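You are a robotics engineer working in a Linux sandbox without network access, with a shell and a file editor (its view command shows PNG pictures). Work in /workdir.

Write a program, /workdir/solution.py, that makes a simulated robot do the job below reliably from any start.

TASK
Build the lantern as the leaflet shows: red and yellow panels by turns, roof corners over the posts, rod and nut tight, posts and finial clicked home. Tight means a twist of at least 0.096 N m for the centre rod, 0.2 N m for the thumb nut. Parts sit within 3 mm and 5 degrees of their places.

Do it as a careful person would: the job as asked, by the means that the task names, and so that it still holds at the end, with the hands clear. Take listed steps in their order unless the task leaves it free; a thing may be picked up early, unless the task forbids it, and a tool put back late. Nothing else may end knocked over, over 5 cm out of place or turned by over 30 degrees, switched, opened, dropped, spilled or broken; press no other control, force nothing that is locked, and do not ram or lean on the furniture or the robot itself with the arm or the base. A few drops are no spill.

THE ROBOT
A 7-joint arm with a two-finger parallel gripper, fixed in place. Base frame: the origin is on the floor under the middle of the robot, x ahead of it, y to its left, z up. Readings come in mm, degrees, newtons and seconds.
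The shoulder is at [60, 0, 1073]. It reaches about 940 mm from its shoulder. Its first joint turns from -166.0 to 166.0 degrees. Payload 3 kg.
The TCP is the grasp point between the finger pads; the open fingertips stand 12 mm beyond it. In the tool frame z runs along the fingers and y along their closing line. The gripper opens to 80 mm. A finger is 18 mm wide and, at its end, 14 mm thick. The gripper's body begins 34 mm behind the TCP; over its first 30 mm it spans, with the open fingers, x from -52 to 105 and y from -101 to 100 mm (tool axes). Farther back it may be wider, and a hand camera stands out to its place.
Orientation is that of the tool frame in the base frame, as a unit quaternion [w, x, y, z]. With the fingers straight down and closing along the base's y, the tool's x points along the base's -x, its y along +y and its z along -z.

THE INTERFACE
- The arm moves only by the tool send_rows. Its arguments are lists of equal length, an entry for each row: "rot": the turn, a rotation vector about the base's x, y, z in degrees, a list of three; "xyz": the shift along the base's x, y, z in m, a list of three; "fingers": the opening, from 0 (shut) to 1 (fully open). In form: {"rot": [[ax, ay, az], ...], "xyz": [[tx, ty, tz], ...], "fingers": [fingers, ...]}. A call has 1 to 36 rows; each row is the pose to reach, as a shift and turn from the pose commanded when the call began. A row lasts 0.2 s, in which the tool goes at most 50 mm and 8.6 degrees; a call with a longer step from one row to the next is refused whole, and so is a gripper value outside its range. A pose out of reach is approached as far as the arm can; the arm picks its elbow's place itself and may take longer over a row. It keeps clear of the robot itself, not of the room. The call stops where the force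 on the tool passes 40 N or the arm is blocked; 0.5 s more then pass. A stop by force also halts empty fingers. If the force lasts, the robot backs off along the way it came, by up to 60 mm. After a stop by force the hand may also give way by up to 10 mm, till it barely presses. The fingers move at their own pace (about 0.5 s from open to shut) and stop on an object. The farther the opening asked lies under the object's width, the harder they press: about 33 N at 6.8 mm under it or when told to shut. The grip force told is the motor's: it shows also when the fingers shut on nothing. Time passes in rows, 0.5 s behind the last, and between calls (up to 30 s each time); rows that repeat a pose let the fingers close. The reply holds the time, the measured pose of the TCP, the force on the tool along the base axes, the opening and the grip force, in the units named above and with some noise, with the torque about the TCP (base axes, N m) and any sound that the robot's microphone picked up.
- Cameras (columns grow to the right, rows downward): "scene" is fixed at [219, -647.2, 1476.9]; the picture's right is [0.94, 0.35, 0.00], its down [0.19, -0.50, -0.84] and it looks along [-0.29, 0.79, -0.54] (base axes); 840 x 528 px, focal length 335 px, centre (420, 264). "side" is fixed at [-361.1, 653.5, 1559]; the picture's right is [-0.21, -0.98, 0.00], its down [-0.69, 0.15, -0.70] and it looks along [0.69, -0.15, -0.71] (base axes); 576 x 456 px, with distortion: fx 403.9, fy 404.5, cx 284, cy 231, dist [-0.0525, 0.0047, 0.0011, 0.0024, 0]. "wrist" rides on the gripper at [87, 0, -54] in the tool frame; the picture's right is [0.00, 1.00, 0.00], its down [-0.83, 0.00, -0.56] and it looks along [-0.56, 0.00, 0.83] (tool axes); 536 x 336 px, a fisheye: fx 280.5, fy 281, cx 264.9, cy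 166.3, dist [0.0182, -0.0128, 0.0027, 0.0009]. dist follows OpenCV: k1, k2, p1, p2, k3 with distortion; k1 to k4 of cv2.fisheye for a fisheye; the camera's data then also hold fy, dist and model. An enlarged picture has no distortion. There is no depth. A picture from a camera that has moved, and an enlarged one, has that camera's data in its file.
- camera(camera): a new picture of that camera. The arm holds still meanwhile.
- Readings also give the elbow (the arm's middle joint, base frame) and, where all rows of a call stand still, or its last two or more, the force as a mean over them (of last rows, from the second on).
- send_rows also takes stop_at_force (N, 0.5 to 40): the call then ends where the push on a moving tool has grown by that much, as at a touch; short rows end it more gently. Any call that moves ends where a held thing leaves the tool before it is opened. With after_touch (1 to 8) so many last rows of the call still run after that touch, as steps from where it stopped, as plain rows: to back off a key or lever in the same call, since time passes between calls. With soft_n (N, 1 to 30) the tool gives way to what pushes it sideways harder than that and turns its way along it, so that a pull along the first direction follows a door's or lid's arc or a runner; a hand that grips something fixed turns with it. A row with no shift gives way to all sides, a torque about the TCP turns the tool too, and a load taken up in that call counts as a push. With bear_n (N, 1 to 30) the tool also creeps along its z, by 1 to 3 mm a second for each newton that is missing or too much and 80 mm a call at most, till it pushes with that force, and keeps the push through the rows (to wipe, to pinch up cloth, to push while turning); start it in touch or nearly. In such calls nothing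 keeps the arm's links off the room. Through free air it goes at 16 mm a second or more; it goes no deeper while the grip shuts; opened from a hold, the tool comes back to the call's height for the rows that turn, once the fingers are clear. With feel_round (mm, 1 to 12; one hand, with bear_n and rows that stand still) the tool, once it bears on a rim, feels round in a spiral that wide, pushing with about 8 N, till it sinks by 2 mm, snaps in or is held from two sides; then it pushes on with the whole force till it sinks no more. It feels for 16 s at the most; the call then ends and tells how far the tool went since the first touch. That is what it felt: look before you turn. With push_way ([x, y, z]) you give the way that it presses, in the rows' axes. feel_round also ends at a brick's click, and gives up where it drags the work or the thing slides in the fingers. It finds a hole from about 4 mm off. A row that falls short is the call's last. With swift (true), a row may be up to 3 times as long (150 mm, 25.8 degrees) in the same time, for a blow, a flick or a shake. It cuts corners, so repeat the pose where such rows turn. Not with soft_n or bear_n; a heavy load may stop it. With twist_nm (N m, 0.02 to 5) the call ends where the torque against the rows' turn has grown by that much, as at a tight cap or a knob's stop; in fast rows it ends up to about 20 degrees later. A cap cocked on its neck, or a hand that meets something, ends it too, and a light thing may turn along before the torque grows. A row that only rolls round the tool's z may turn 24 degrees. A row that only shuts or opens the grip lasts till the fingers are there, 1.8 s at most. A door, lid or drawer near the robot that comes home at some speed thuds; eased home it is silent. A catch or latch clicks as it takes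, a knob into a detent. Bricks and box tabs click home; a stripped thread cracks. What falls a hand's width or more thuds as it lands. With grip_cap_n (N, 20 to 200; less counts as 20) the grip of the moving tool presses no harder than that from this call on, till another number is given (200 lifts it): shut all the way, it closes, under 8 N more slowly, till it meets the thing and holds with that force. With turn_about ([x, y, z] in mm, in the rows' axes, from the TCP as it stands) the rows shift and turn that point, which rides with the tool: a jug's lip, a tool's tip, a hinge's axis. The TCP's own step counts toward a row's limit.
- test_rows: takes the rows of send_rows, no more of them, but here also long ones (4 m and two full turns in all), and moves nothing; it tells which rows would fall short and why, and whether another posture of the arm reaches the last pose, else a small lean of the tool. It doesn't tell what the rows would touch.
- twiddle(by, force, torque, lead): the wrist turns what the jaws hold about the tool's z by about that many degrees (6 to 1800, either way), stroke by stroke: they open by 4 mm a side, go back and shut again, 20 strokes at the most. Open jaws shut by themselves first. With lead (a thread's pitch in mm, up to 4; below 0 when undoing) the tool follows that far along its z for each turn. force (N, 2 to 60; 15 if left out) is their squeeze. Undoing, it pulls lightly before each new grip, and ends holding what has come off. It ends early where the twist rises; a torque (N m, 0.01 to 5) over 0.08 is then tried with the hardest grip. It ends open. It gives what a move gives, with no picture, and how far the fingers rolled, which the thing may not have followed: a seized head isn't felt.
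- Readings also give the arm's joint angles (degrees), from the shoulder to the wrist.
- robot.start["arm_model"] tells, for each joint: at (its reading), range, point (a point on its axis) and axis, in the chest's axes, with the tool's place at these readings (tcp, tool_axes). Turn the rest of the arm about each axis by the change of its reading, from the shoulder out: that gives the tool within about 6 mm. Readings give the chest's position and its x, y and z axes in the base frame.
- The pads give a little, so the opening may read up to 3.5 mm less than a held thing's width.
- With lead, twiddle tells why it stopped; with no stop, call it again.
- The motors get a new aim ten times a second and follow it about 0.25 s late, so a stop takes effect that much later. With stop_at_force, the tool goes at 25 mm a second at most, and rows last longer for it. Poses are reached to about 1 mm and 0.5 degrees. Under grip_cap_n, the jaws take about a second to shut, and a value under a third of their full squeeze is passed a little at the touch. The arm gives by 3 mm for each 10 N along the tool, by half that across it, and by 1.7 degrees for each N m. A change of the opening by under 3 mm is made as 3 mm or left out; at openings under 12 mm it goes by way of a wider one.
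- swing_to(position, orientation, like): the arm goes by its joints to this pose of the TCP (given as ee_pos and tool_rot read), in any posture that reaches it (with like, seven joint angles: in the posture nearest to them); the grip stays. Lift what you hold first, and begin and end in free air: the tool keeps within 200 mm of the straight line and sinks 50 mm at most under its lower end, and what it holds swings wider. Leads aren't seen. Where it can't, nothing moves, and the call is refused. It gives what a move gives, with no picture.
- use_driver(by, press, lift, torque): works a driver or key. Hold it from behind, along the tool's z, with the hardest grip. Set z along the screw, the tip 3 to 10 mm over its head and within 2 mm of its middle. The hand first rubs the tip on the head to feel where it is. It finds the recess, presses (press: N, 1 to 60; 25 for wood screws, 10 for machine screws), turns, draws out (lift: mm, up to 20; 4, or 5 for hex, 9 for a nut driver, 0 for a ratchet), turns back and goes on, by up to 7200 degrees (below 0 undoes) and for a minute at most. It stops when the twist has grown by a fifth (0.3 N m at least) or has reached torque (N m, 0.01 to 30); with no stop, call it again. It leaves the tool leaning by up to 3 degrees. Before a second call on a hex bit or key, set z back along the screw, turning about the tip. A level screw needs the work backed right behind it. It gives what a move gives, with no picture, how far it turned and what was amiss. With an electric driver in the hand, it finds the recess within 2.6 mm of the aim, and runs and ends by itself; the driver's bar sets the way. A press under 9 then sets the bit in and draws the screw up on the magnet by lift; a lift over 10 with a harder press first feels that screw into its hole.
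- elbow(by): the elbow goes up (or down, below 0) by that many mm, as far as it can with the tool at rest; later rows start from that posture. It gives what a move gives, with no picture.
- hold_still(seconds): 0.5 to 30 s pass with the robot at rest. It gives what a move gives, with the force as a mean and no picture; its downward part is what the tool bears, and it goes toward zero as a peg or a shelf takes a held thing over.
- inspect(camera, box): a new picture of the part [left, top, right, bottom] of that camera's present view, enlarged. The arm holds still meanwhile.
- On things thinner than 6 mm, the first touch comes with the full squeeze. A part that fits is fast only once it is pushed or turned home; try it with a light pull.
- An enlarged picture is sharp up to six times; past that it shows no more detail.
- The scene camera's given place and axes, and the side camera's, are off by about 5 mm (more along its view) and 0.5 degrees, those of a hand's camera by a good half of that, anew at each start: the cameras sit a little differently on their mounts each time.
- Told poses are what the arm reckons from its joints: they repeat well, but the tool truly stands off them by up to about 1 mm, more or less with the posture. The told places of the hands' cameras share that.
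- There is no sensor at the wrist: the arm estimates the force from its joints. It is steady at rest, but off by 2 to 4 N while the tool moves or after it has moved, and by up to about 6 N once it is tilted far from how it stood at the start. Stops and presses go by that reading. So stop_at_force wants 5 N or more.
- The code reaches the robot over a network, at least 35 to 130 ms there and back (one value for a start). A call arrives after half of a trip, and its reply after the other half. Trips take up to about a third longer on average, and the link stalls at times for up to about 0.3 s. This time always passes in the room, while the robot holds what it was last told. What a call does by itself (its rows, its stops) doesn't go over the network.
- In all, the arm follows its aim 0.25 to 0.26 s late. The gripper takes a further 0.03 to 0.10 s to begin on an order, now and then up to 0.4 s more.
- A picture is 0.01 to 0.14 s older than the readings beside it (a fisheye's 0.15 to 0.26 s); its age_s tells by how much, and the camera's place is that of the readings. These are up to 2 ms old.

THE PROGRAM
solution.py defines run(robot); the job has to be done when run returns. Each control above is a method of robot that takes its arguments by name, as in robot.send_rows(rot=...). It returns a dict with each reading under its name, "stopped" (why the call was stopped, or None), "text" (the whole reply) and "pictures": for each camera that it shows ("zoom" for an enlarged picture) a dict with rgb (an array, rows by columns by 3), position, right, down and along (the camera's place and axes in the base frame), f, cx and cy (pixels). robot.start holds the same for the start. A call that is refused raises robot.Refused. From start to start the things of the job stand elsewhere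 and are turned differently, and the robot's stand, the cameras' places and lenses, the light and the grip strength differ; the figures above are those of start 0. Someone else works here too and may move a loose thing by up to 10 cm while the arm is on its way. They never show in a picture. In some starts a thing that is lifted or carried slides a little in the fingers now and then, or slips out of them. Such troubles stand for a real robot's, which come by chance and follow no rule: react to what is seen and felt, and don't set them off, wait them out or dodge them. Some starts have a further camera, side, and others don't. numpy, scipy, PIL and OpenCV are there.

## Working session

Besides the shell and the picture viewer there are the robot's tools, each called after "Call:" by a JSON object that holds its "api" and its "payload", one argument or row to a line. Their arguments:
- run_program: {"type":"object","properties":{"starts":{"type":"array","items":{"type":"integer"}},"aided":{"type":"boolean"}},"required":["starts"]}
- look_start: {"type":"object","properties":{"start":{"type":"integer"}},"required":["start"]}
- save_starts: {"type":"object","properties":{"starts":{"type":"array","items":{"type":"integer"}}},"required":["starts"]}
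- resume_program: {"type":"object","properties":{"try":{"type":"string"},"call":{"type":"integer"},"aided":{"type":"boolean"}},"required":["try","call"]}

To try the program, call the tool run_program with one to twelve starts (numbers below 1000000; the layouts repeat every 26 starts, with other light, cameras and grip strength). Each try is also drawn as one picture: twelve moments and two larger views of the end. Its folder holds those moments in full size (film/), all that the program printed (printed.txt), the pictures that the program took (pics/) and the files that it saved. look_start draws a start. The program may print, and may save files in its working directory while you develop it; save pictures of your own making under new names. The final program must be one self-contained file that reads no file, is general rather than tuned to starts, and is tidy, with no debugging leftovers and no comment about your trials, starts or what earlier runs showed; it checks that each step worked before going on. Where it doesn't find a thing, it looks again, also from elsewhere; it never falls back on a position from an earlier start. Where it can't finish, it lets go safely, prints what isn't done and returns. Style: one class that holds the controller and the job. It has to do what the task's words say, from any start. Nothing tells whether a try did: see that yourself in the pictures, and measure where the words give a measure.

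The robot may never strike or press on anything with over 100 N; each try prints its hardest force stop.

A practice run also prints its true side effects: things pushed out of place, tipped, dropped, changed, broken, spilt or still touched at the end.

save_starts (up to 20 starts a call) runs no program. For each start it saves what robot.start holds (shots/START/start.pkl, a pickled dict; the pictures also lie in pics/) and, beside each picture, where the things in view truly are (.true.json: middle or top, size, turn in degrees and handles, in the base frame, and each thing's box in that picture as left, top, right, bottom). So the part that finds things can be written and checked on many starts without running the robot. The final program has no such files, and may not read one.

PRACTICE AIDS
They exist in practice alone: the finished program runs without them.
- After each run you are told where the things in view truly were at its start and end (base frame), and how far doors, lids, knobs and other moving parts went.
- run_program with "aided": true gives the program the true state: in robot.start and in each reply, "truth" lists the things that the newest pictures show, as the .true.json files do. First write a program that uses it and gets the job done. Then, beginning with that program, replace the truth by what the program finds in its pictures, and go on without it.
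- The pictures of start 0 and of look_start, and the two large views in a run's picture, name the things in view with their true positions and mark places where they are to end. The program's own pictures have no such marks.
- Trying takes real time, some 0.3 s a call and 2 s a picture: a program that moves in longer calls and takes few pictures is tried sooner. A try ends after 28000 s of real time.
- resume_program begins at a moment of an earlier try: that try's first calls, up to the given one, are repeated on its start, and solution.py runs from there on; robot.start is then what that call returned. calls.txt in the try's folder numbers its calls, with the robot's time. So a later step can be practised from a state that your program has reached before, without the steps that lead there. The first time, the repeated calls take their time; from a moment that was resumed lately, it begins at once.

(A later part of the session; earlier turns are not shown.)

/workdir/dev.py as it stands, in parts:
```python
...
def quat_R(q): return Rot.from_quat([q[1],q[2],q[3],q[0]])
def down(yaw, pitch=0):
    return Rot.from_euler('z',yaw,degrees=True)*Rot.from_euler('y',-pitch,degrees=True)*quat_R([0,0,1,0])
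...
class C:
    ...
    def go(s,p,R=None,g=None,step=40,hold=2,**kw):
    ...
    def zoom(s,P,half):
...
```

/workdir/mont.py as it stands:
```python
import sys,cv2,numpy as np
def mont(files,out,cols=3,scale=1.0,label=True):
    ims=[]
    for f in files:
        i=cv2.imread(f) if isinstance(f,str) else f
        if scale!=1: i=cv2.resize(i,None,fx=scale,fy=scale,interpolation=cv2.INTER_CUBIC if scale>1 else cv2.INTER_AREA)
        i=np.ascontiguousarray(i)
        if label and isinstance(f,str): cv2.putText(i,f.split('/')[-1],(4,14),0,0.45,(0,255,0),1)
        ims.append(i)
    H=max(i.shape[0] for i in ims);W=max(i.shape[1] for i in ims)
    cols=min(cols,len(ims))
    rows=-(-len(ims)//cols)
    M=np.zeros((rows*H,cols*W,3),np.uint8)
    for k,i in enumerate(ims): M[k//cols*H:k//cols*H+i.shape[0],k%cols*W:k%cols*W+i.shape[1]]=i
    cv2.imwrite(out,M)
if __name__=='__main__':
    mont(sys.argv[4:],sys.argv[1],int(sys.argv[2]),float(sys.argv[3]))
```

View /workdir/v/a.png

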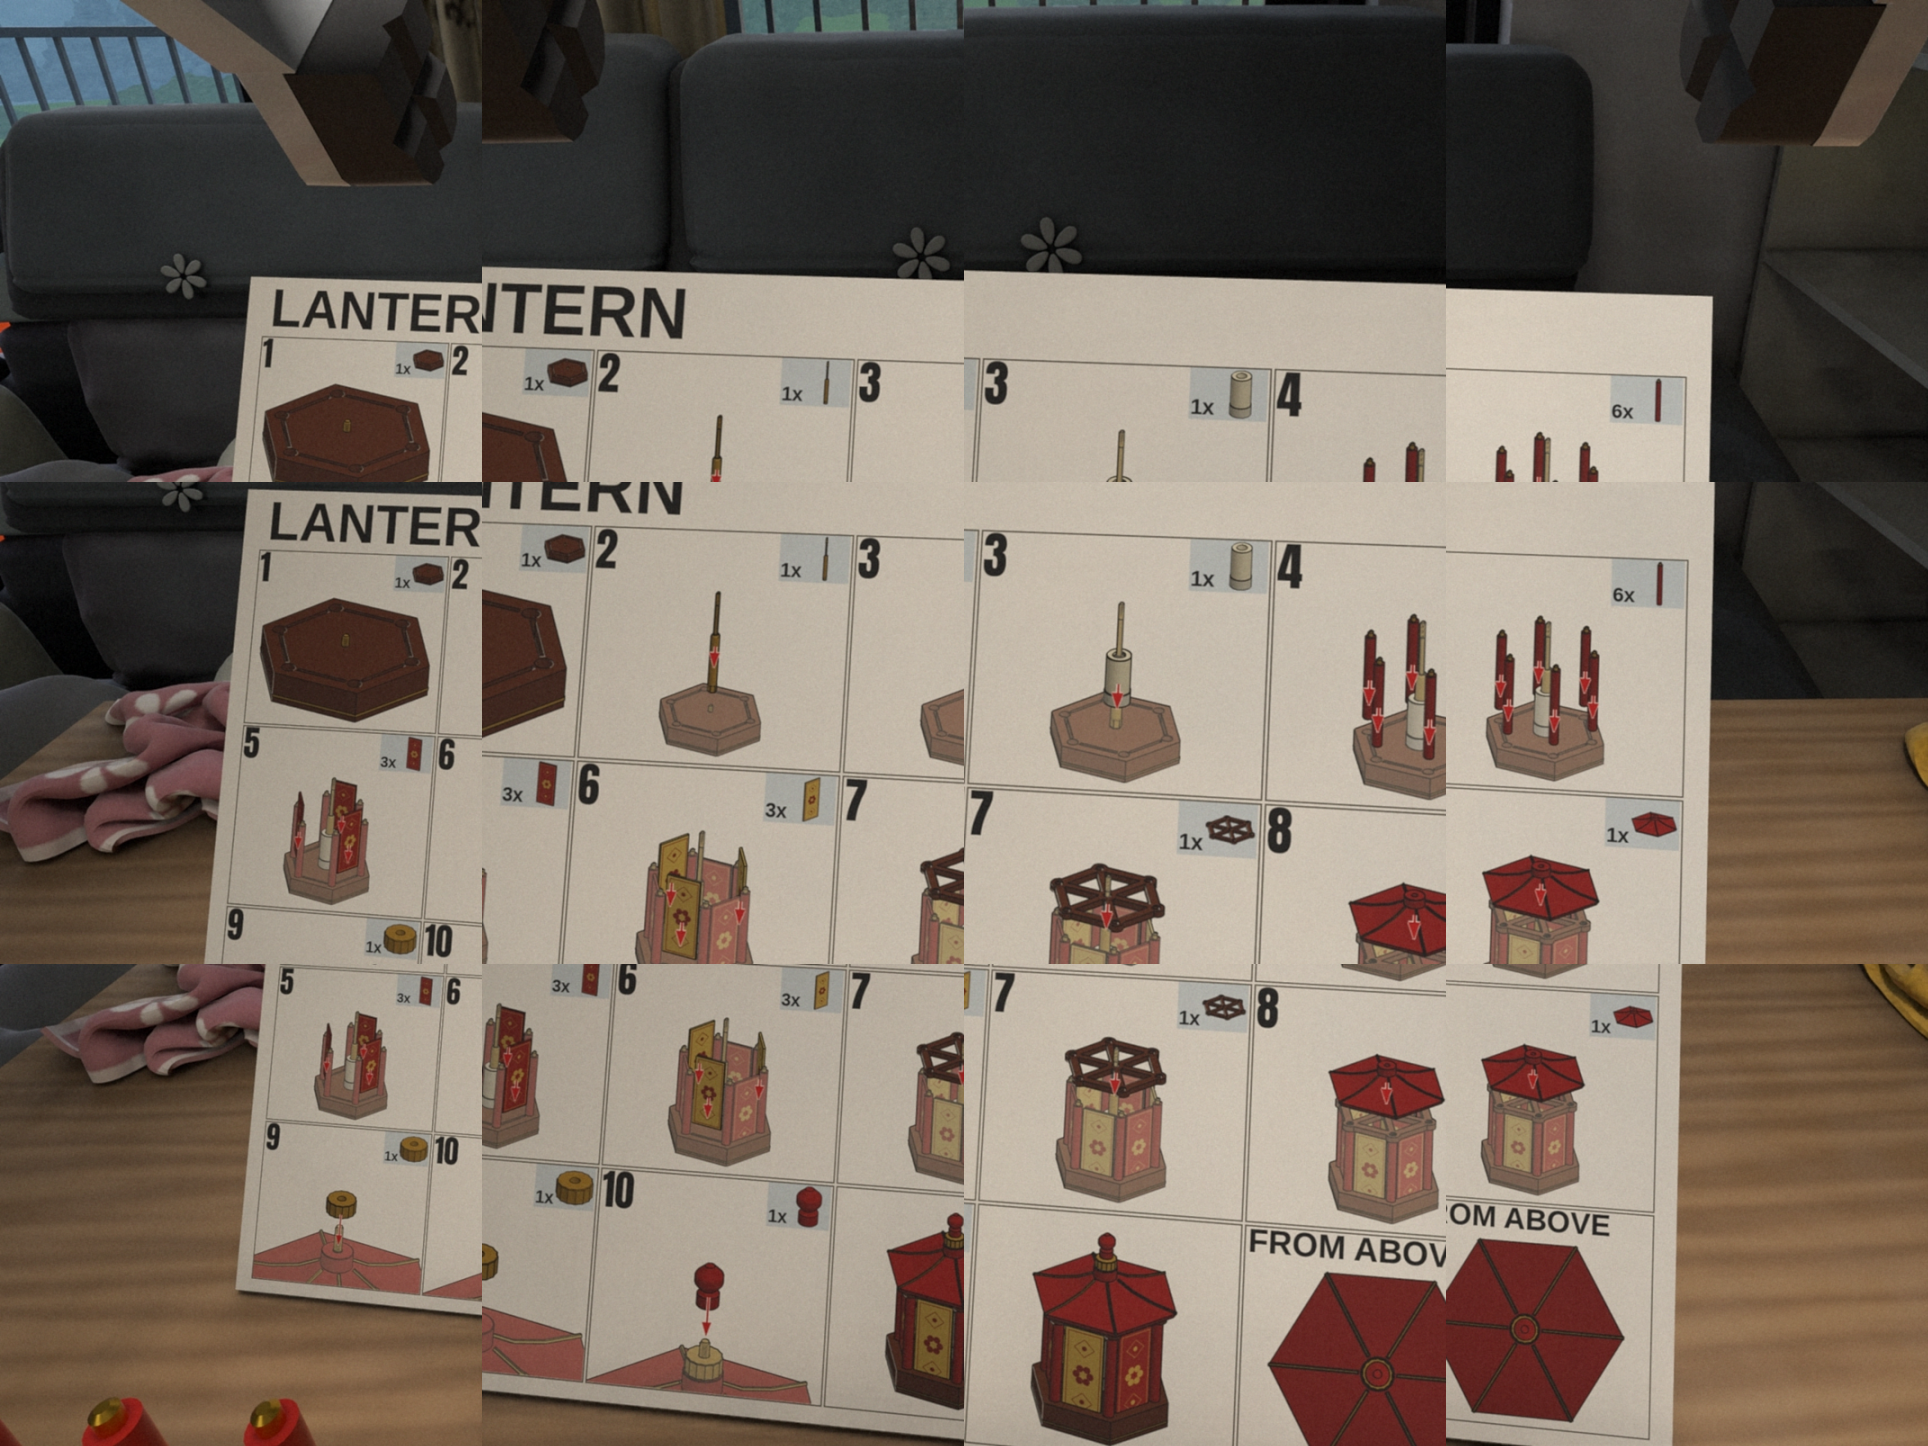

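View /workdir/v/b.png

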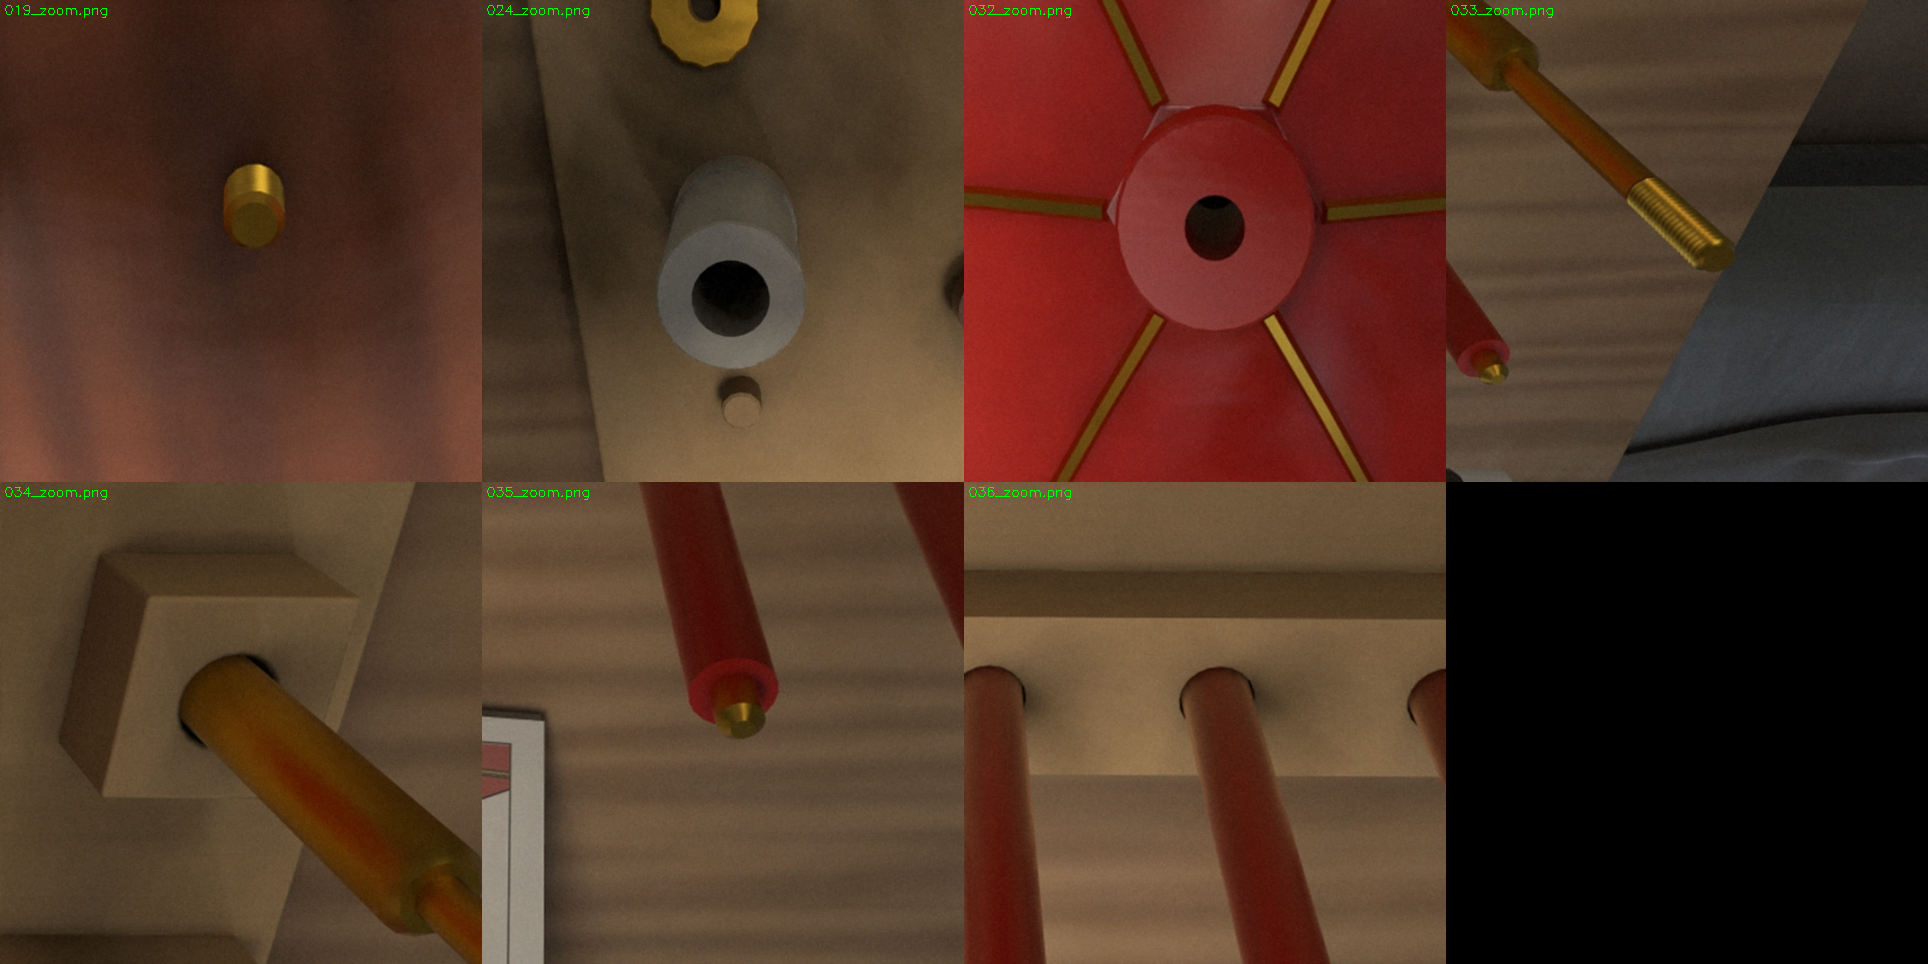

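```bash
cd /workdir; cat shots/20/pics/000_scene.json; echo; cat shots/20/pics/000_side.json; echo;  python3 - <<'EOF'
import json,glob
T={}
for f in glob.glob('shots/20/pics/*.true.json'):
    for t in json.load(open(f))['things']: T[(t['name'],tuple(t['centre']))]=t
for k in sorted(T): print(k,T[k]['yaw'])
for s in range(26):
    for n in ('scene','side'):
        d=json.load(open(f'shots/{s}/pics/000_{n}.json')); print(s,n,d['position'],d['f'],d.get('model'),end=' | ')
    d=json.load(open(f'shots/{s}/pics/000_wrist.json')); print(d['f'],d.get('model'),d['cx'],d['cy'])
EOF
```

```text
{"position": [400.8, -498.1, 1315.8], "right": [0.9206, -0.3905, 0.0], "down": [-0.3186, -0.751, -0.5783], "along": [0.2258, 0.5324, -0.8158], "f": 352.2, "cx": 420.0, "cy": 264.0, "age_s": 0.108}
{"position": [330.4, -641.9, 1606.2], "right": [0.8119, -0.5838, 0.0], "down": [-0.4538, -0.6311, -0.6292], "along": [0.3673, 0.5108, -0.7773], "f": 474.3, "cx": 284.0, "cy": 231.0, "fy": 475.0, "dist": [-0.0525, 0.0047, 0.0011, 0.0024, 0], "model": "radial", "age_s": 0.122}
('centre rod', (703.0, 357.0, 848.0)) 3.0
('corner post', (787.0, 371.0, 820.0)) 3.0
('corner post', (790.0, 322.0, 820.0)) 3.0
('corner post', (793.0, 272.0, 820.0)) 3.0
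('lantern base', (730.0, -39.0, 763.0)) -3.0
('lantern roof', (647.0, 198.0, 772.0)) -87.0
('red panel', (772.0, -224.0, 814.0)) -179.0
('red panel', (773.0, -274.0, 814.0)) -179.0
('red panel', (774.0, -324.0, 814.0)) -179.0
('roof finial', (576.0, 332.0, 759.0)) 95.0
('spoked top frame', (623.0, -291.0, 760.0)) -89.0
('thumb nut', (576.0, -426.0, 754.0)) 145.0
('tube lamp', (699.0, -428.0, 785.0)) 0.0
('yellow panel', (774.0, -374.0, 814.0)) -179.0
('yellow panel', (775.0, -424.0, 814.0)) -179.0
('yellow panel', (776.0, -474.0, 814.0)) -179.0
0 scene [219.0, -647.2, 1476.9] 335.3 None | 0 side [-361.1, 653.5, 1559.0] 403.9 radial | 280.5 fisheye 264.9 166.3
1 scene [400.2, -497.1, 1316.8] 326.0 None | 1 side [529.3, -434.6, 1487.9] 432.8 radial | 280.5 fisheye 264.9 166.3
2 scene [400.5, -497.4, 1476.4] 435.7 None | 2 side [-231.2, 640.8, 1617.4] 389.7 radial | 280.5 fisheye 264.9 166.3
3 scene [220.6, -497.2, 1478.8] 411.0 None | 3 side [604.3, -318.3, 1517.3] 443.3 radial | 280.5 fisheye 264.9 166.3
4 scene [397.9, -647.4, 1479.5] 307.4 None | 4 side [450.3, -388.8, 1423.8] 450.7 radial | 280.5 fisheye 264.9 166.3
5 scene [221.8, -498.1, 1318.6] 315.1 None | 5 side [-266.8, 683.9, 1565.8] 408.0 radial | 280.5 fisheye 264.9 166.3
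6 scene [401.1, -497.1, 1476.3] 382.4 None | 6 side [676.0, -233.5, 1585.1] 442.7 radial | 280.5 fisheye 264.9 166.3
7 scene [218.9, -647.7, 1476.3] 316.1 None | 7 side [-374.3, 420.9, 1963.9] 509.9 radial | 280.5 fisheye 264.9 166.3
8 scene [218.8, -647.3, 1479.1] 339.2 None | 8 side [617.1, -314.4, 1556.3] 431.7 radial | 280.5 fisheye 264.9 166.3
9 scene [400.1, -647.4, 1478.5] 354.1 None | 9 side [471.9, -399.3, 1538.5] 421.0 radial | 280.5 fisheye 264.9 166.3
10 scene [221.3, -497.7, 1478.7] 368.3 None | 10 side [324.5, -356.1, 1558.5] 567.8 radial | 280.5 fisheye 264.9 166.3
11 scene [220.7, 499.1, 1475.4] 285.6 None | 11 side [-324.0, 310.0, 1944.3] 525.8 radial | 280.5 fisheye 264.9 166.3
12 scene [220.1, -496.6, 1319.8] 346.3 None | 12 side [737.7, -36.3, 1660.0] 403.2 radial | 280.5 fisheye 264.9 166.3
13 scene [221.0, -497.0, 1479.4] 431.2 None | 13 side [-593.8, 908.2, 1830.8] 568.4 radial | 280.5 fisheye 264.9 166.3
14 scene [221.1, -497.1, 1477.0] 432.4 None | 14 side [774.4, -389.3, 1450.2] 472.9 radial | 280.5 fisheye 264.9 166.3
15 scene [399.7, -496.6, 1319.9] 334.6 None | 15 side [-368.7, 664.5, 1512.2] 426.0 radial | 280.5 fisheye 264.9 166.3
16 scene [221.3, -497.1, 1477.2] 376.4 None | 16 side [758.7, -396.8, 1402.7] 480.8 radial | 280.5 fisheye 264.9 166.3
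17 scene [221.4, -498.2, 1476.0] 390.3 None | 17 side [-724.8, 675.1, 1638.0] 580.9 radial | 280.5 fisheye 264.9 166.3
18 scene [221.5, -497.4, 1479.0] 420.4 None | 18 side [-255.2, 510.4, 1612.5] 384.4 radial | 280.5 fisheye 264.9 166.3
19 scene [399.5, -647.6, 1476.2] 344.1 None | 19 side [743.8, -311.1, 1540.5] 420.6 radial | 280.5 fisheye 264.9 166.3
20 scene [400.8, -498.1, 1315.8] 352.2 None | 20 side [330.4, -641.9, 1606.2] 474.3 radial | 280.5 fisheye 264.9 166.3
21 scene [220.4, -646.6, 1475.0] 336.4 None | 21 side [-116.2, 537.7, 1698.1] 358.5 radial | 280.5 fisheye 264.9 166.3
22 scene [401.3, -647.6, 1476.5] 389.6 None | 22 side [-251.2, 634.5, 1564.5] 400.8 radial | 280.5 fisheye 264.9 166.3
23 scene [400.1, -497.2, 1476.5] 395.4 None | 23 side [538.8, -475.1, 1474.0] 452.4 radial | 280.5 fisheye 264.9 166.3
24 scene [399.3, 648.8, 1317.7] 321.4 None | 24 side [643.0, -369.4, 1385.1] 499.7 radial | 280.5 fisheye 264.9 166.3
25 scene [51.1, 499.2, 1475.5] 327.6 None | 25 side [-493.8, 761.5, 1811.5] 551.3 radial | 280.5 fisheye 264.9 166.3
```

```bash
cd /workdir; cat >> dev.py <<'EOF'
def topview(c,P,yaw,dist=150,tilt=34):
    # camera at dist from P, looking at P along its optical axis; tilt=34 -> straight down
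    R=down(yaw,-tilt)
    al=R.apply([-0.56,0,0.83])
    cam=np.array(P,float)-al*dist
    return c.go(cam-R.apply([87,0,-54]),R)
EOF
cat > solution.py <<'EOF'
import sys; sys.path.insert(0,'/workdir')
from dev import *
def run(robot):
    c=C(robot)
    P=np.array([450,-100,1270.])
    c.go([430,-100,1150],down(0))
    for yaw in (-7,-52,-97):
        c.go(P,down(yaw)); c.cam('scene'); 
        try: c.zoom(P+[0,0,40],150)
        except Exception as e: print(e)
    c.go([450,-150,1050],down(0));c.cam('scene')
    for yaw in (-8,-53,-98,-143):
        c.go([450,-150,1050],down(yaw),g=0.1 if yaw<-50 else 1); c.cam('scene'); c.zoom([450,-150,1090],130)
    c.go([500,-100,1050],down(0),g=1)
    topview(c,[730,-39,775],0,260); c.cam(); c.zoom([730,-39,775],105)
    topview(c,[623,-291,765],0,260); c.cam(); c.zoom([623,-291,765],105)
    topview(c,[576,-426,765],0,200); c.cam(); c.zoom([576,-426,755],25)
    c.go(c.p+[0,0,100])
    topview(c,[647,198,790],0,280); c.cam(); c.zoom([647,198,780],115)
    topview(c,[576,332,760],0,200); c.cam(); c.zoom([576,332,760],25)
EOF
```

```text
(no output)
```

Call:
{"api": "run_program", "payload": {
  "starts": [20]
}}

```text
start 20: the program ran to its end; ended at 41 s after 41 calls; force stops 0; side effects: none; picture: runs/005_start20/film.png
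truly, at the start (base frame, mm): lantern base middle [730.0, -39.0, 763.0], turned -3.0 degrees; red panel middle [772.0, -224.0, 814.0], turned -179.0 degrees; yellow panel middle [774.0, -374.0, 814.0], turned -179.0 degrees; red panel middle [773.0, -274.0, 814.0], turned -179.0 degrees; yellow panel middle [775.0, -424.0, 814.0], turned -179.0 degrees; red panel middle [774.0, -324.0, 814.0], turned -179.0 degrees; yellow panel middle [776.0, -474.0, 814.0], turned -179.0 degrees; tube lamp middle [699.0, -428.0, 785.0], turned 0.0 degrees; spoked top frame middle [623.0, -291.0, 760.0], turned -89.0 degrees; lantern roof middle [647.0, 198.0, 772.0], turned -87.0 degrees; centre rod middle [703.0, 357.0, 848.0], turned 3.0 degrees; thumb nut middle [576.0, -426.0, 754.0], turned 145.0 degrees; roof finial middle [576.0, 332.0, 759.0], turned 95.0 degrees; corner post middle [787.0, 371.0, 820.0], turned 3.0 degrees; corner post middle [790.0, 322.0, 820.0], turned 3.0 degrees; corner post middle [793.0, 272.0, 820.0], turned 3.0 degrees
truly, at the end (base frame, mm): lantern base middle [730.0, -39.0, 763.0], turned -3.0 degrees; red panel middle [772.0, -224.0, 814.0], turned -179.0 degrees; yellow panel middle [774.0, -374.0, 814.0], turned -179.0 degrees; red panel middle [773.0, -274.0, 814.0], turned -179.0 degrees; yellow panel middle [775.0, -424.0, 814.0], turned -179.0 degrees; red panel middle [774.0, -324.0, 814.0], turned -179.0 degrees; yellow panel middle [776.0, -474.0, 814.0], turned -179.0 degrees; tube lamp middle [699.0, -428.0, 785.0], turned 0.0 degrees; spoked top frame middle [623.0, -291.0, 760.0], turned -89.0 degrees; lantern roof middle [647.0, 198.0, 772.0], turned -87.0 degrees; centre rod middle [703.0, 357.0, 848.0], turned 3.0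 degrees; thumb nut middle [576.0, -426.0, 754.0], turned 145.0 degrees; roof finial middle [576.0, 332.0, 759.0], turned 95.0 degrees; corner post middle [787.0, 371.0, 820.0], turned 3.0 degrees; corner post middle [790.0, 322.0, 820.0], turned 3.0 degrees; corner post middle [793.0, 272.0, 820.0], turned 3.0 degrees
m 0 to 528
go [ 450. -100. 1270.] [449.9, -100.2, 1269.4] None [0.8, -0.1, 0.6] 79.9 0.0 [-25.4, -27.1, 8.1, 116.4, 3.6, 90.6, 33.9]
zoomfail [117, -349, 381, -85] -349 is not a number from 0 to 528
go [ 450. -100. 1270.] [449.9, -100.1, 1270.0] None [0.3, -0.5, 0.3] 79.9 0.0 [-35.4, -28.1, 15.5, 116.2, 7.2, 91.0, 75.4]
zoomfail [117, -349, 381, -85] -349 is not a number from 0 to 528
go [ 450. -150. 1050.] [450.4, -150.3, 1050.3] None [2.5, 0.2, 0.4] 79.9 0.0 [-18.6, -21.0, -2.4, 144.0, -0.8, 57.2, -20.3]
go [ 450. -150. 1050.] [450.4, -150.3, 1050.4] None [0.4, -1.0, 0.2] 79.9 0.0 [-19.7, -21.0, -1.4, 144.0, -0.4, 57.2, -12.8]
zoom [226, 18, 445, 238] 2.40 times; it has an f, cx and cy of its own
go [ 450. -150. 1050.] [450.5, -150.0, 1050.4] None [1.9, 0.7, 1.1] 8.3 0.0 [-26.1, -21.0, 4.9, 144.0, 1.9, 57.2, 30.3]
zoom [226, 18, 445, 238] 2.40 times; it has an f, cx and cy of its own
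go [ 450. -150. 1050.] [450.4, -150.6, 1050.0] None [1.9, 0.2, -0.2] 8.3 0.1 [-34.7, -21.4, 13.0, 143.9, 5.7, 57.4, 72.5]
zoom [226, 18, 445, 238] 2.40 times; it has an f, cx and cy of its own
go [ 450. -150. 1050.] [450.5, -150.1, 1050.4] None [1.1, -0.9, 0.6] 8.3 0.0 [-41.2, -22.2, 19.2, 143.9, 8.7, 57.7, 115.1]
zoom [226, 18, 445, 238] 2.40 times; it has an f, cx and cy of its own
go [ 500. -100. 1050.] [499.5, -100.3, 1049.7] None [0.7, 0.0, -0.5] 79.9 0.2 [-17.4, -15.2, 4.4, 138.6, 1.3, 56.6, -13.9]
go [771.9 -39.  941.9] [741.9, -45.7, 953.6] None [2.8, -1.3, -0.2] 79.9 0.0 [-5.4, 64.8, 6.9, 31.2, -7.5, 114.4, -1.9]
zoom [165, 74, 381, 291] 2.20 times; it has an f, cx and cy of its own
go [ 664.9 -291.   931.9] [634.2, -298.3, 943.4] None [0.4, -0.2, -0.5] 79.9 0.0 [-24.1, 44.1, 0.8, 69.6, -12.3, 94.5, -21.3]
zoom [165, 76, 382, 292] 2.19 times; it has an f, cx and cy of its own
go [ 617.9 -426.   871.8] [588.1, -432.9, 883.3] None [1.9, 0.6, -0.6] 79.9 0.0 [-32.4, 54.4, -3.2, 61.1, -14.4, 90.0, -31.7]
zoom [243, 159, 306, 223] 7.13 times; it has an f, cx and cy of its own
go [ 617.9 -426.   971.8] [588.4, -432.7, 983.9] None [0.7, -1.0, 1.5] 79.9 0.1 [-31.8, 49.7, -3.9, 54.7, -14.3, 100.7, -34.6]
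go [688.9 198.  976.9] [659.5, 191.0, 988.9] None [2.2, 1.8, -0.2] 79.9 0.1 [5.2, 40.0, 14.6, 71.1, 0.0, 98.8, 18.8]
zoom [165, 72, 379, 286] 2.24 times; it has an f, cx and cy of its own
go [617.9 332.  866.8] [588.0, 325.3, 878.8] None [2.7, 0.0, -1.7] 79.9 0.1 [12.6, 43.5, 19.4, 83.7, 1.4, 81.2, 29.6]
zoom [242, 159, 308, 225] 7.13 times; it has an f, cx and cy of its own
```

```bash
cd /workdir; python3 - <<'EOF'
import glob,cv2
from mont import mont
F=sorted(glob.glob('runs/005_start20/pics/*zoom.png'))
print(F)
mont(F[:4],'v/a.png',2,1)
mont(F[4:],'v/b.png',3,1.1)
EOF
```

```text
['runs/005_start20/pics/012_zoom.png', 'runs/005_start20/pics/015_zoom.png', 'runs/005_start20/pics/018_zoom.png', 'runs/005_start20/pics/021_zoom.png', 'runs/005_start20/pics/026_zoom.png', 'runs/005_start20/pics/029_zoom.png', 'runs/005_start20/pics/032_zoom.png', 'runs/005_start20/pics/037_zoom.png', 'runs/005_start20/pics/041_zoom.png']
```

View /workdir/v/a.png

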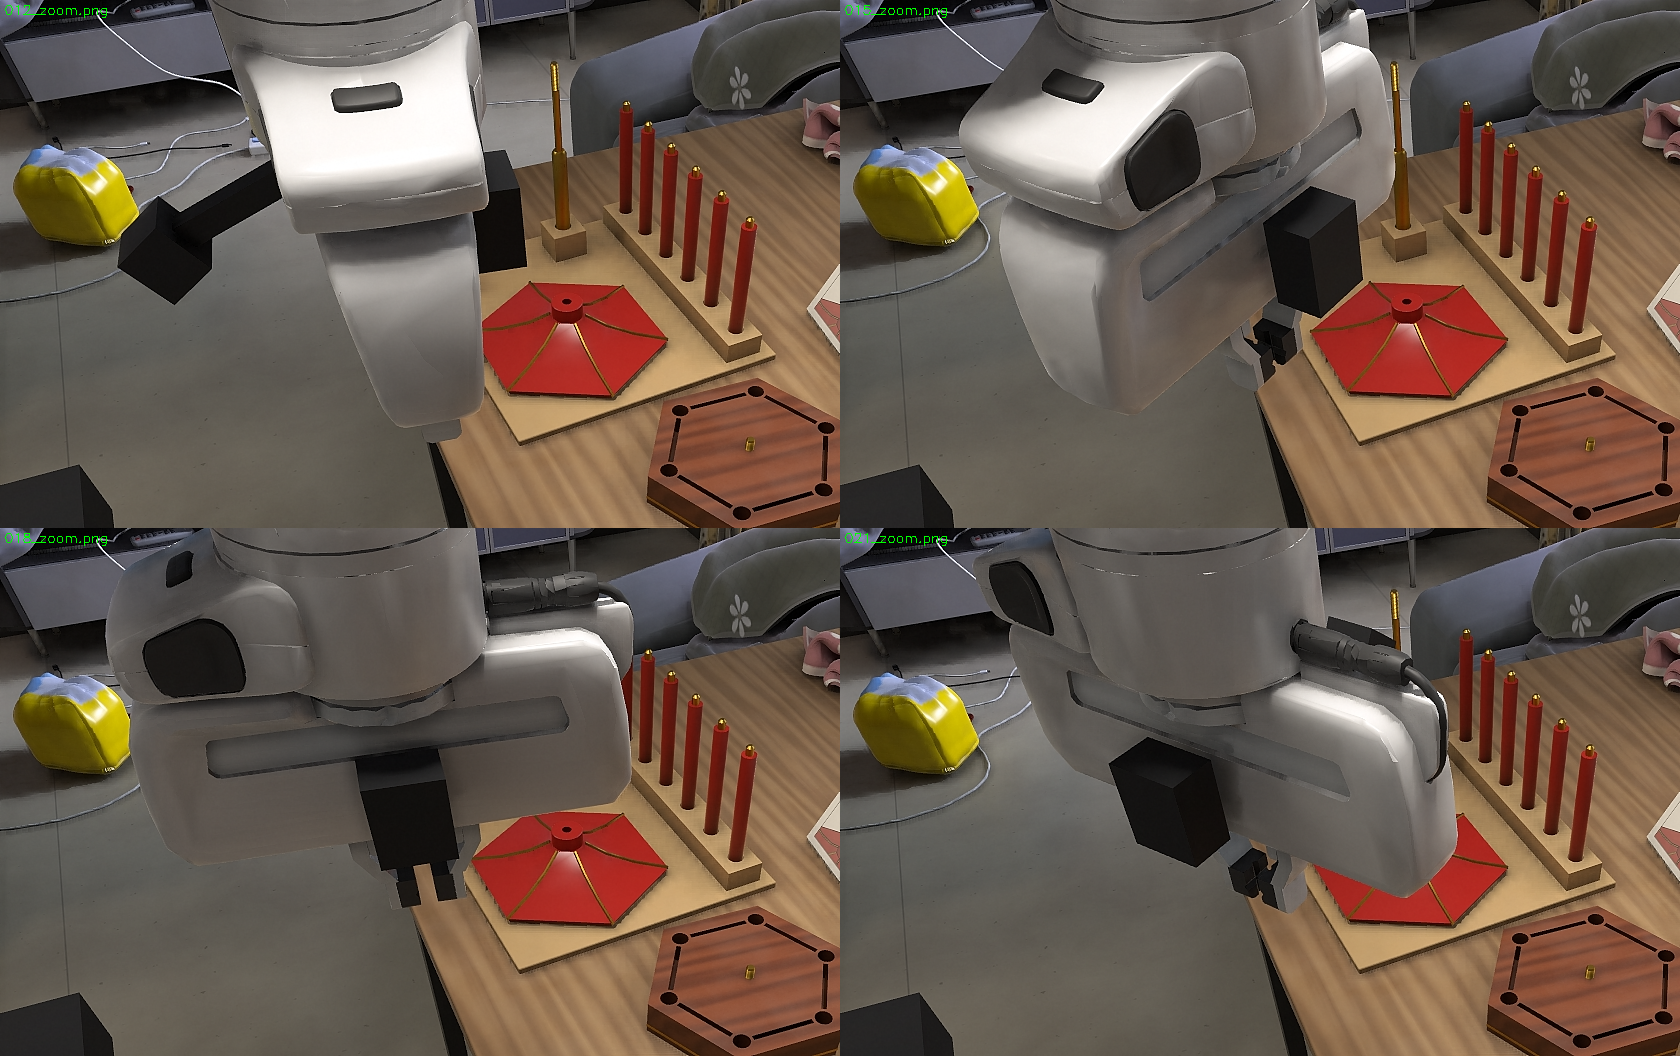

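View /workdir/v/b.png

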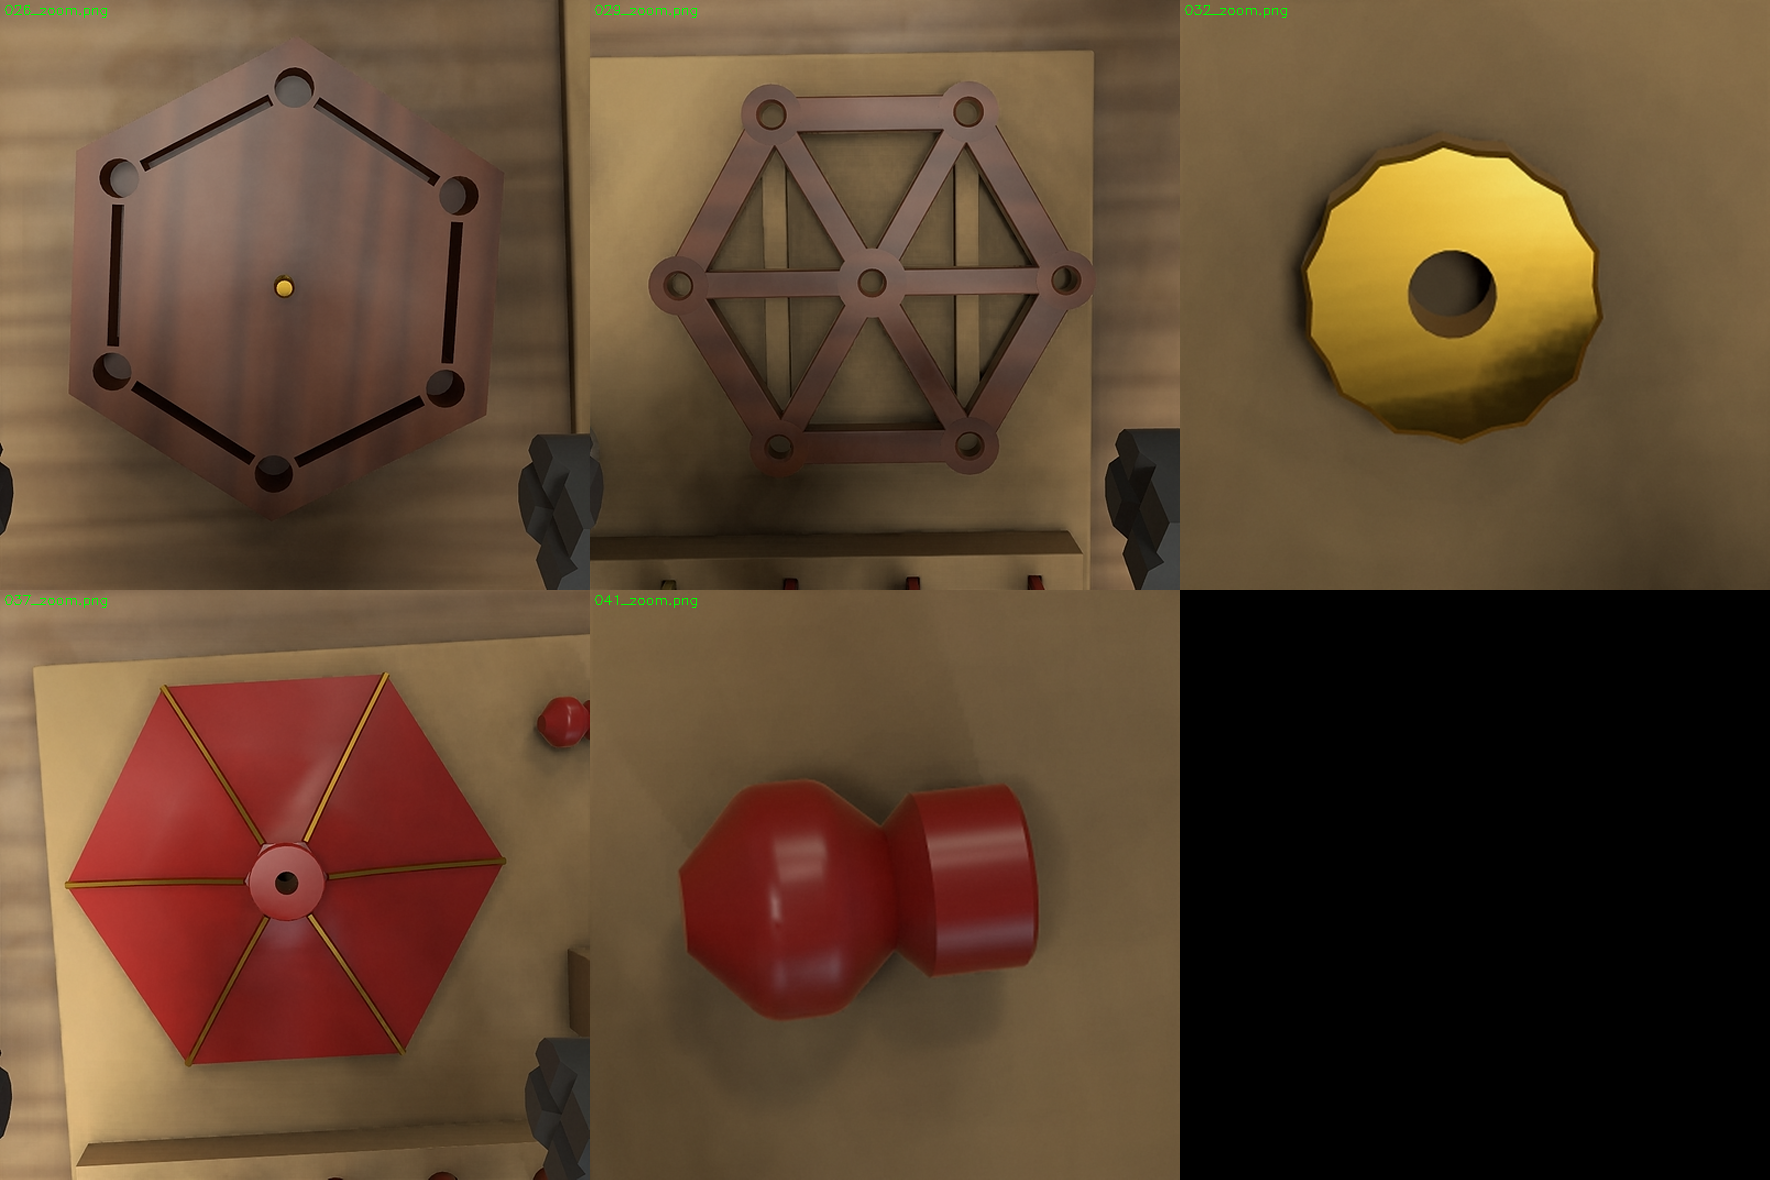

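```bash
cd /workdir; python3 - <<'EOF'
import pickle,numpy as np
from dev import *
np.set_printoptions(precision=4,suppress=True,linewidth=200)
Ps=[];As=[]
for s in range(26):
    st=pickle.load(open(f'shots/{s}/start.pkl','rb'))
    c=st['pictures']['wrist']; am=st['arm_model']
    R=np.array(am['tool_axes']).T
    R2=quat_R(st['tool_rot']).as_matrix()
    A=np.stack([c['right'],c['down'],c['along']],1)
    p=R2.T@(c['position']-st['ee_pos'])
    Ps.append(p);As.append(R2.T@A)
    if s<6: print(p,(R2.T@A).T.ravel(), np.array(am['tcp'])+st['chest position']-st['ee_pos'])
print(np.mean(Ps,0),np.std(Ps,0));print(np.mean(As,0),np.std(As,0))
for s in (0,1,20):
    st=pickle.load(open(f'shots/{s}/start.pkl','rb')); print(st['arm_model'])
EOF
```

```text
[ 87.6  -1.  -54. ] [ 0.0003  1.      0.0008 -0.8275  0.0007 -0.5616 -0.5616 -0.0005  0.8275] [-0.1 -0.1 -0.1]
[ 87.3009  -0.4344 -54.4991] [-0.0003  1.      0.0007 -0.8271  0.0001 -0.5621 -0.5621 -0.0008  0.8271] [-0.   0.2 -0.1]
[ 85.1913  -0.2295 -54.7705] [ 0.0006  1.      0.001  -0.8272  0.001  -0.5617 -0.5617 -0.0004  0.8272] [-0.2  0.  -0.2]
[ 86.3   1.2 -54.9] [ 0.0001  1.     -0.0008 -0.8274 -0.0003 -0.5618 -0.5618  0.0007  0.8274] [-0.1  0.1  0.2]
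[ 86.7971   1.5846 -55.4971] [-0.0009  1.      0.0005 -0.8277 -0.0005 -0.5612 -0.5612 -0.001   0.8277] [-0.4 -0.1  0.1]
[ 86.7008  -0.3266 -54.7   ] [-0.0013  1.      0.0008 -0.8272 -0.0006 -0.5619 -0.5619 -0.0015  0.8272] [ 0.3  0.  -0.1]
[ 86.2189   0.1849 -54.8179] [0.8649 0.9038 0.2654]
[[ 0.0004 -0.827  -0.5622]
 [ 1.      0.0005  0.    ]
 [ 0.0003 -0.5622  0.827 ]] [[0.0011 0.0005 0.0008]
 [0.     0.0009 0.0009]
 [0.0007 0.0008 0.0005]]
{'at': [25.86, -27.8, 1.55, 157.65, 0.92, 50.15, 26.59], 'range': [[-164.0, 164.0], [-99.0, 99.0], [-164.0, 164.0], [6.0, 174.0], [-164.0, 164.0], [-33.0, 179.0], [-209.0, 119.0]], 'point': [[60.0, 0.0, 0.0], [60.0, 0.0, 0.0], [-72.6, -64.3, 279.5], [-8.0, -30.5, 318.0], [302.2, 126.6, 135.3], [302.2, 126.6, 135.3], [380.9, 166.0, 28.3]], 'axis': [[0.0, 0.0, 1.0], [-0.4361, 0.8999, 0.0], [-0.4198, -0.2034, 0.8845], [-0.4575, 0.8891, -0.0126], [0.6863, 0.3441, -0.6408], [-0.4483, 0.8939, -0.0002], [0.0001, -0.0002, -1.0]], 'slides': [False, False, False, False, False, False, False], 'tcp': [380.9, 166.0, -71.7], 'tool_axes': [[-1.0, -0.0008, -0.0001], [-0.0008, 1.0, -0.0002], [0.0001, -0.0002, -1.0]]}
{'at': [74.09, -15.71, 0.15, 139.72, -0.04, 56.12, 74.15], 'range': [[-164.0, 164.0], [-99.0, 99.0], [-164.0, 164.0], [6.0, 174.0], [-164.0, 164.0], [-33.0, 179.0], [-209.0, 119.0]], 'point': [[60.0, 0.0, 0.0], [60.0, 0.0, 0.0], [36.5, -82.3, 304.2], [58.1, -5.9, 326.5], [157.2, 344.9, 180.2], [157.2, 344.9, 180.2], [181.2, 429.3, 73.0]], 'axis': [[0.0, 0.0, 1.0], [-0.9617, 0.2742, 0.0], [-0.0743, -0.2605, 0.9626], [-0.9624, 0.2717, -0.0007], [0.2256, 0.7977, -0.5592], [-0.9625, 0.2713, -0.0013], [0.0007, -0.0024, -1.0]], 'slides': [False, False, False, False, False, False, False], 'tcp': [181.2, 429.1, -27.0], 'tool_axes': [[-1.0, -0.0018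, -0.0006], [-0.0018, 1.0, -0.0024], [0.0007, -0.0024, -1.0]]}
{'at': [-18.84, -38.51, -1.62, 159.49, -1.06, 58.97, -19.61], 'range': [[-164.0, 164.0], [-99.0, 99.0], [-164.0, 164.0], [6.0, 174.0], [-164.0, 164.0], [-33.0, 179.0], [-209.0, 119.0]], 'point': [[60.0, 0.0, 0.0], [60.0, 0.0, 0.0], [-126.2, 63.5, 247.3], [-65.9, 40.5, 298.6], [283.9, -85.2, 171.7], [283.9, -85.2, 171.7], [366.9, -114.5, 64.7]], 'axis': [[0.0, 0.0, 1.0], [0.3229, 0.9464, 0.0], [-0.5893, 0.2011, 0.7825], [0.3437, 0.9389, 0.0176], [0.8082, -0.2862, -0.5147], [0.3348, 0.9423, 0.0017], [0.0013, 0.0014, -1.0]], 'slides': [False, False, False, False, False, False, False], 'tcp': [367.1, -114.4, -35.3], 'tool_axes': [[-1.0, -0.0008, -0.0013], [-0.0008, 1.0, 0.0014], [0.0013, 0.0014, -1.0]]}
```

```bash
cd /workdir; cat > dev.py <<'EOF'
import numpy as np, cv2, pickle
from scipy.spatial.transform import Rotation as Rot

def quat_R(q): return Rot.from_quat([q[1],q[2],q[3],q[0]])
def down(yaw, pitch=0):
    # pitch>0: camera side down, tool points away from the camera side
    return Rot.from_euler('z',yaw,degrees=True)*Rot.from_euler('y',-pitch,degrees=True)*quat_R([0,0,1,0])
def proj(c,P):
    P=np.atleast_2d(np.array(P,float))-c['position']
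    x,y,z=P@c['right'],P@c['down'],P@c['along']
    m=c.get('model')
    if m=='fisheye':
        r=np.hypot(x,y)+1e-9; t=np.arctan2(r,z); k=c['dist']
        td=t*(1+k[0]*t**2+k[1]*t**4+k[2]*t**6+k[3]*t**8)
        a,b=x/r*td,y/r*td
    else:
        a,b=x/z,y/z
        if m=='radial':
            k1,k2,p1,p2,k3=c['dist']; r2=a*a+b*b; d=1+k1*r2+k2*r2**2+k3*r2**3
            a,b=a*d+2*p1*a*b+p2*(r2+2*a*a), b*d+p1*(r2+2*b*b)+2*p2*a*b
    return np.stack([c['f']*a+c['cx'],c.get('fy',c['f'])*b+c['cy']],-1)
class C:
    def __init__(s,r):
        s.r=r; s.p=np.array(r.start['ee_pos']); s.R=quat_R(r.start['tool_rot']); s.g=r.start['gripper_width']/80; s.log=[]; s.o=r.start
    def go(s,p,R=None,g=None,step=40,hold=2,**kw):
        if R is None: R=s.R
        p=np.array(p,float); d=p-s.p; rv=(R*s.R.inv()).as_rotvec(degrees=True)
        n=int(max(np.linalg.norm(d)/step,np.linalg.norm(rv)/8,0))+1
        if g is not None: s.g=g
        fr=[(i+1)/n for i in range(n)]+[1]*hold
        o=s.r.send_rows(rot=[list(rv*f) for f in fr],xyz=[list(d*f/1000) for f in fr],fingers=[s.g]*len(fr),**kw)
        s.p=p; s.R=R; s.o=o
        if o['stopped']  or 'short' in o['text']: 
            print(o['text'])
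            s.p=np.array(o['ee_pos']); s.R=quat_R(o['tool_rot'])
        print('go',np.round(p,1),np.round(o['ee_pos']-p,1),o['stopped'],o['ft_force'],o['gripper_width'],o['grip_force'],o['joint angles'])
        return o
    def cam(s,name='wrist',tag=''):
        o=s.r.camera(camera=name)
        s.c=o['pictures'][name]; s.cn=name
        s.log.append(dict(tag=tag,kind=name,pic=s.c,o={k:v for k,v in s.o.items() if k!='pictures'}))
        return s.c
    def zoom(s,P,half,tag=''):
        u=proj(s.c,P)[0]
        h=half/np.linalg.norm(np.array(P)-s.c['position'])*s.c['f']
        H,W=s.c['rgb'].shape[:2]
        b=[int(max(0,u[0]-h)),int(max(0,u[1]-h)),int(min(W,u[0]+h)),int(min(H,u[1]+h))]
        return s.box(b,tag)
    def box(s,b,tag=''):
        try:
            o=s.r.inspect(camera=s.cn,box=b); print('zoom',tag,b,o['text'])
            s.log.append(dict(tag=tag,kind='zoom',pic=o['pictures']['zoom'],o={k:v for k,v in s.o.items() if k!='pictures'}))
            return o['pictures']['zoom']
        except Exception as e: print('zoomfail',b,e)
    def save(s): pickle.dump(s.log,open('log.pkl','wb'))
    def view(s,P,yaw,pitch=0,dist=200,off=0):
        R=down(yaw,pitch)
        a=np.radians(34.2-off)
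        al=R.apply([-np.sin(a),0,np.cos(a)])
        cam=np.array(P,float)-al*dist
        return s.go(cam-R.apply([87,0,-54]),R)
EOF
cat > solution.py <<'EOF'
import sys; sys.path.insert(0,'/workdir')
from dev import *
def run(robot):
    c=C(robot)
    B=np.array([444,513,774.])
    c.go([400,400,1100],down(45))
    c.cam(); c.box([150,200,400,336],'fing')
    c.go(c.p,g=0.3); c.cam(); c.box([200,220,330,336],'fing')
    c.go(c.p,g=0.0); c.cam(); c.box([200,220,330,336],'fing')
    c.go(c.p,g=1)
    for yaw in (-45,45,135,225):
        c.go(B+[0,0,150],down(yaw)); c.cam(tag='base'); c.zoom(B,105,'base')
    c.go(B+[0,0,250],down(135));c.go(B+[0,0,250],down(45))
    for pitch in (-25,25):
        c.view(B,45,pitch,260); c.cam(tag='base'); c.zoom(B,105,'base')
    c.go(B+[0,0,300],down(45))
    for name,P,h,d in (('frame',[539,258,765],100,260),('lamp',[638,130,790],50,220),('nut',[602,85,755],25,200),('panel',[632,378,830],90,280)):
        for yaw,pitch in ((45,10),(-45,0)):
            c.view(P,yaw,pitch,d+ (40 if pitch else 0)); c.cam(tag=name); c.zoom(P,h,name)
    c.go(B+[0,0,300],down(45))
    for name,P,h,d in (('roof',[198,636,780],110,330),('rod',[137,793,850],115,330),('post',[260,787,830],90,330),('finial',[34,696,759],25,330)):
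        for yaw,pitch in ((45,15),(135,10)):
            c.view(P,yaw,pitch,d); c.cam(tag=name); c.zoom(P,h,name)
    c.save()
EOF
```

```text
(no output)
```

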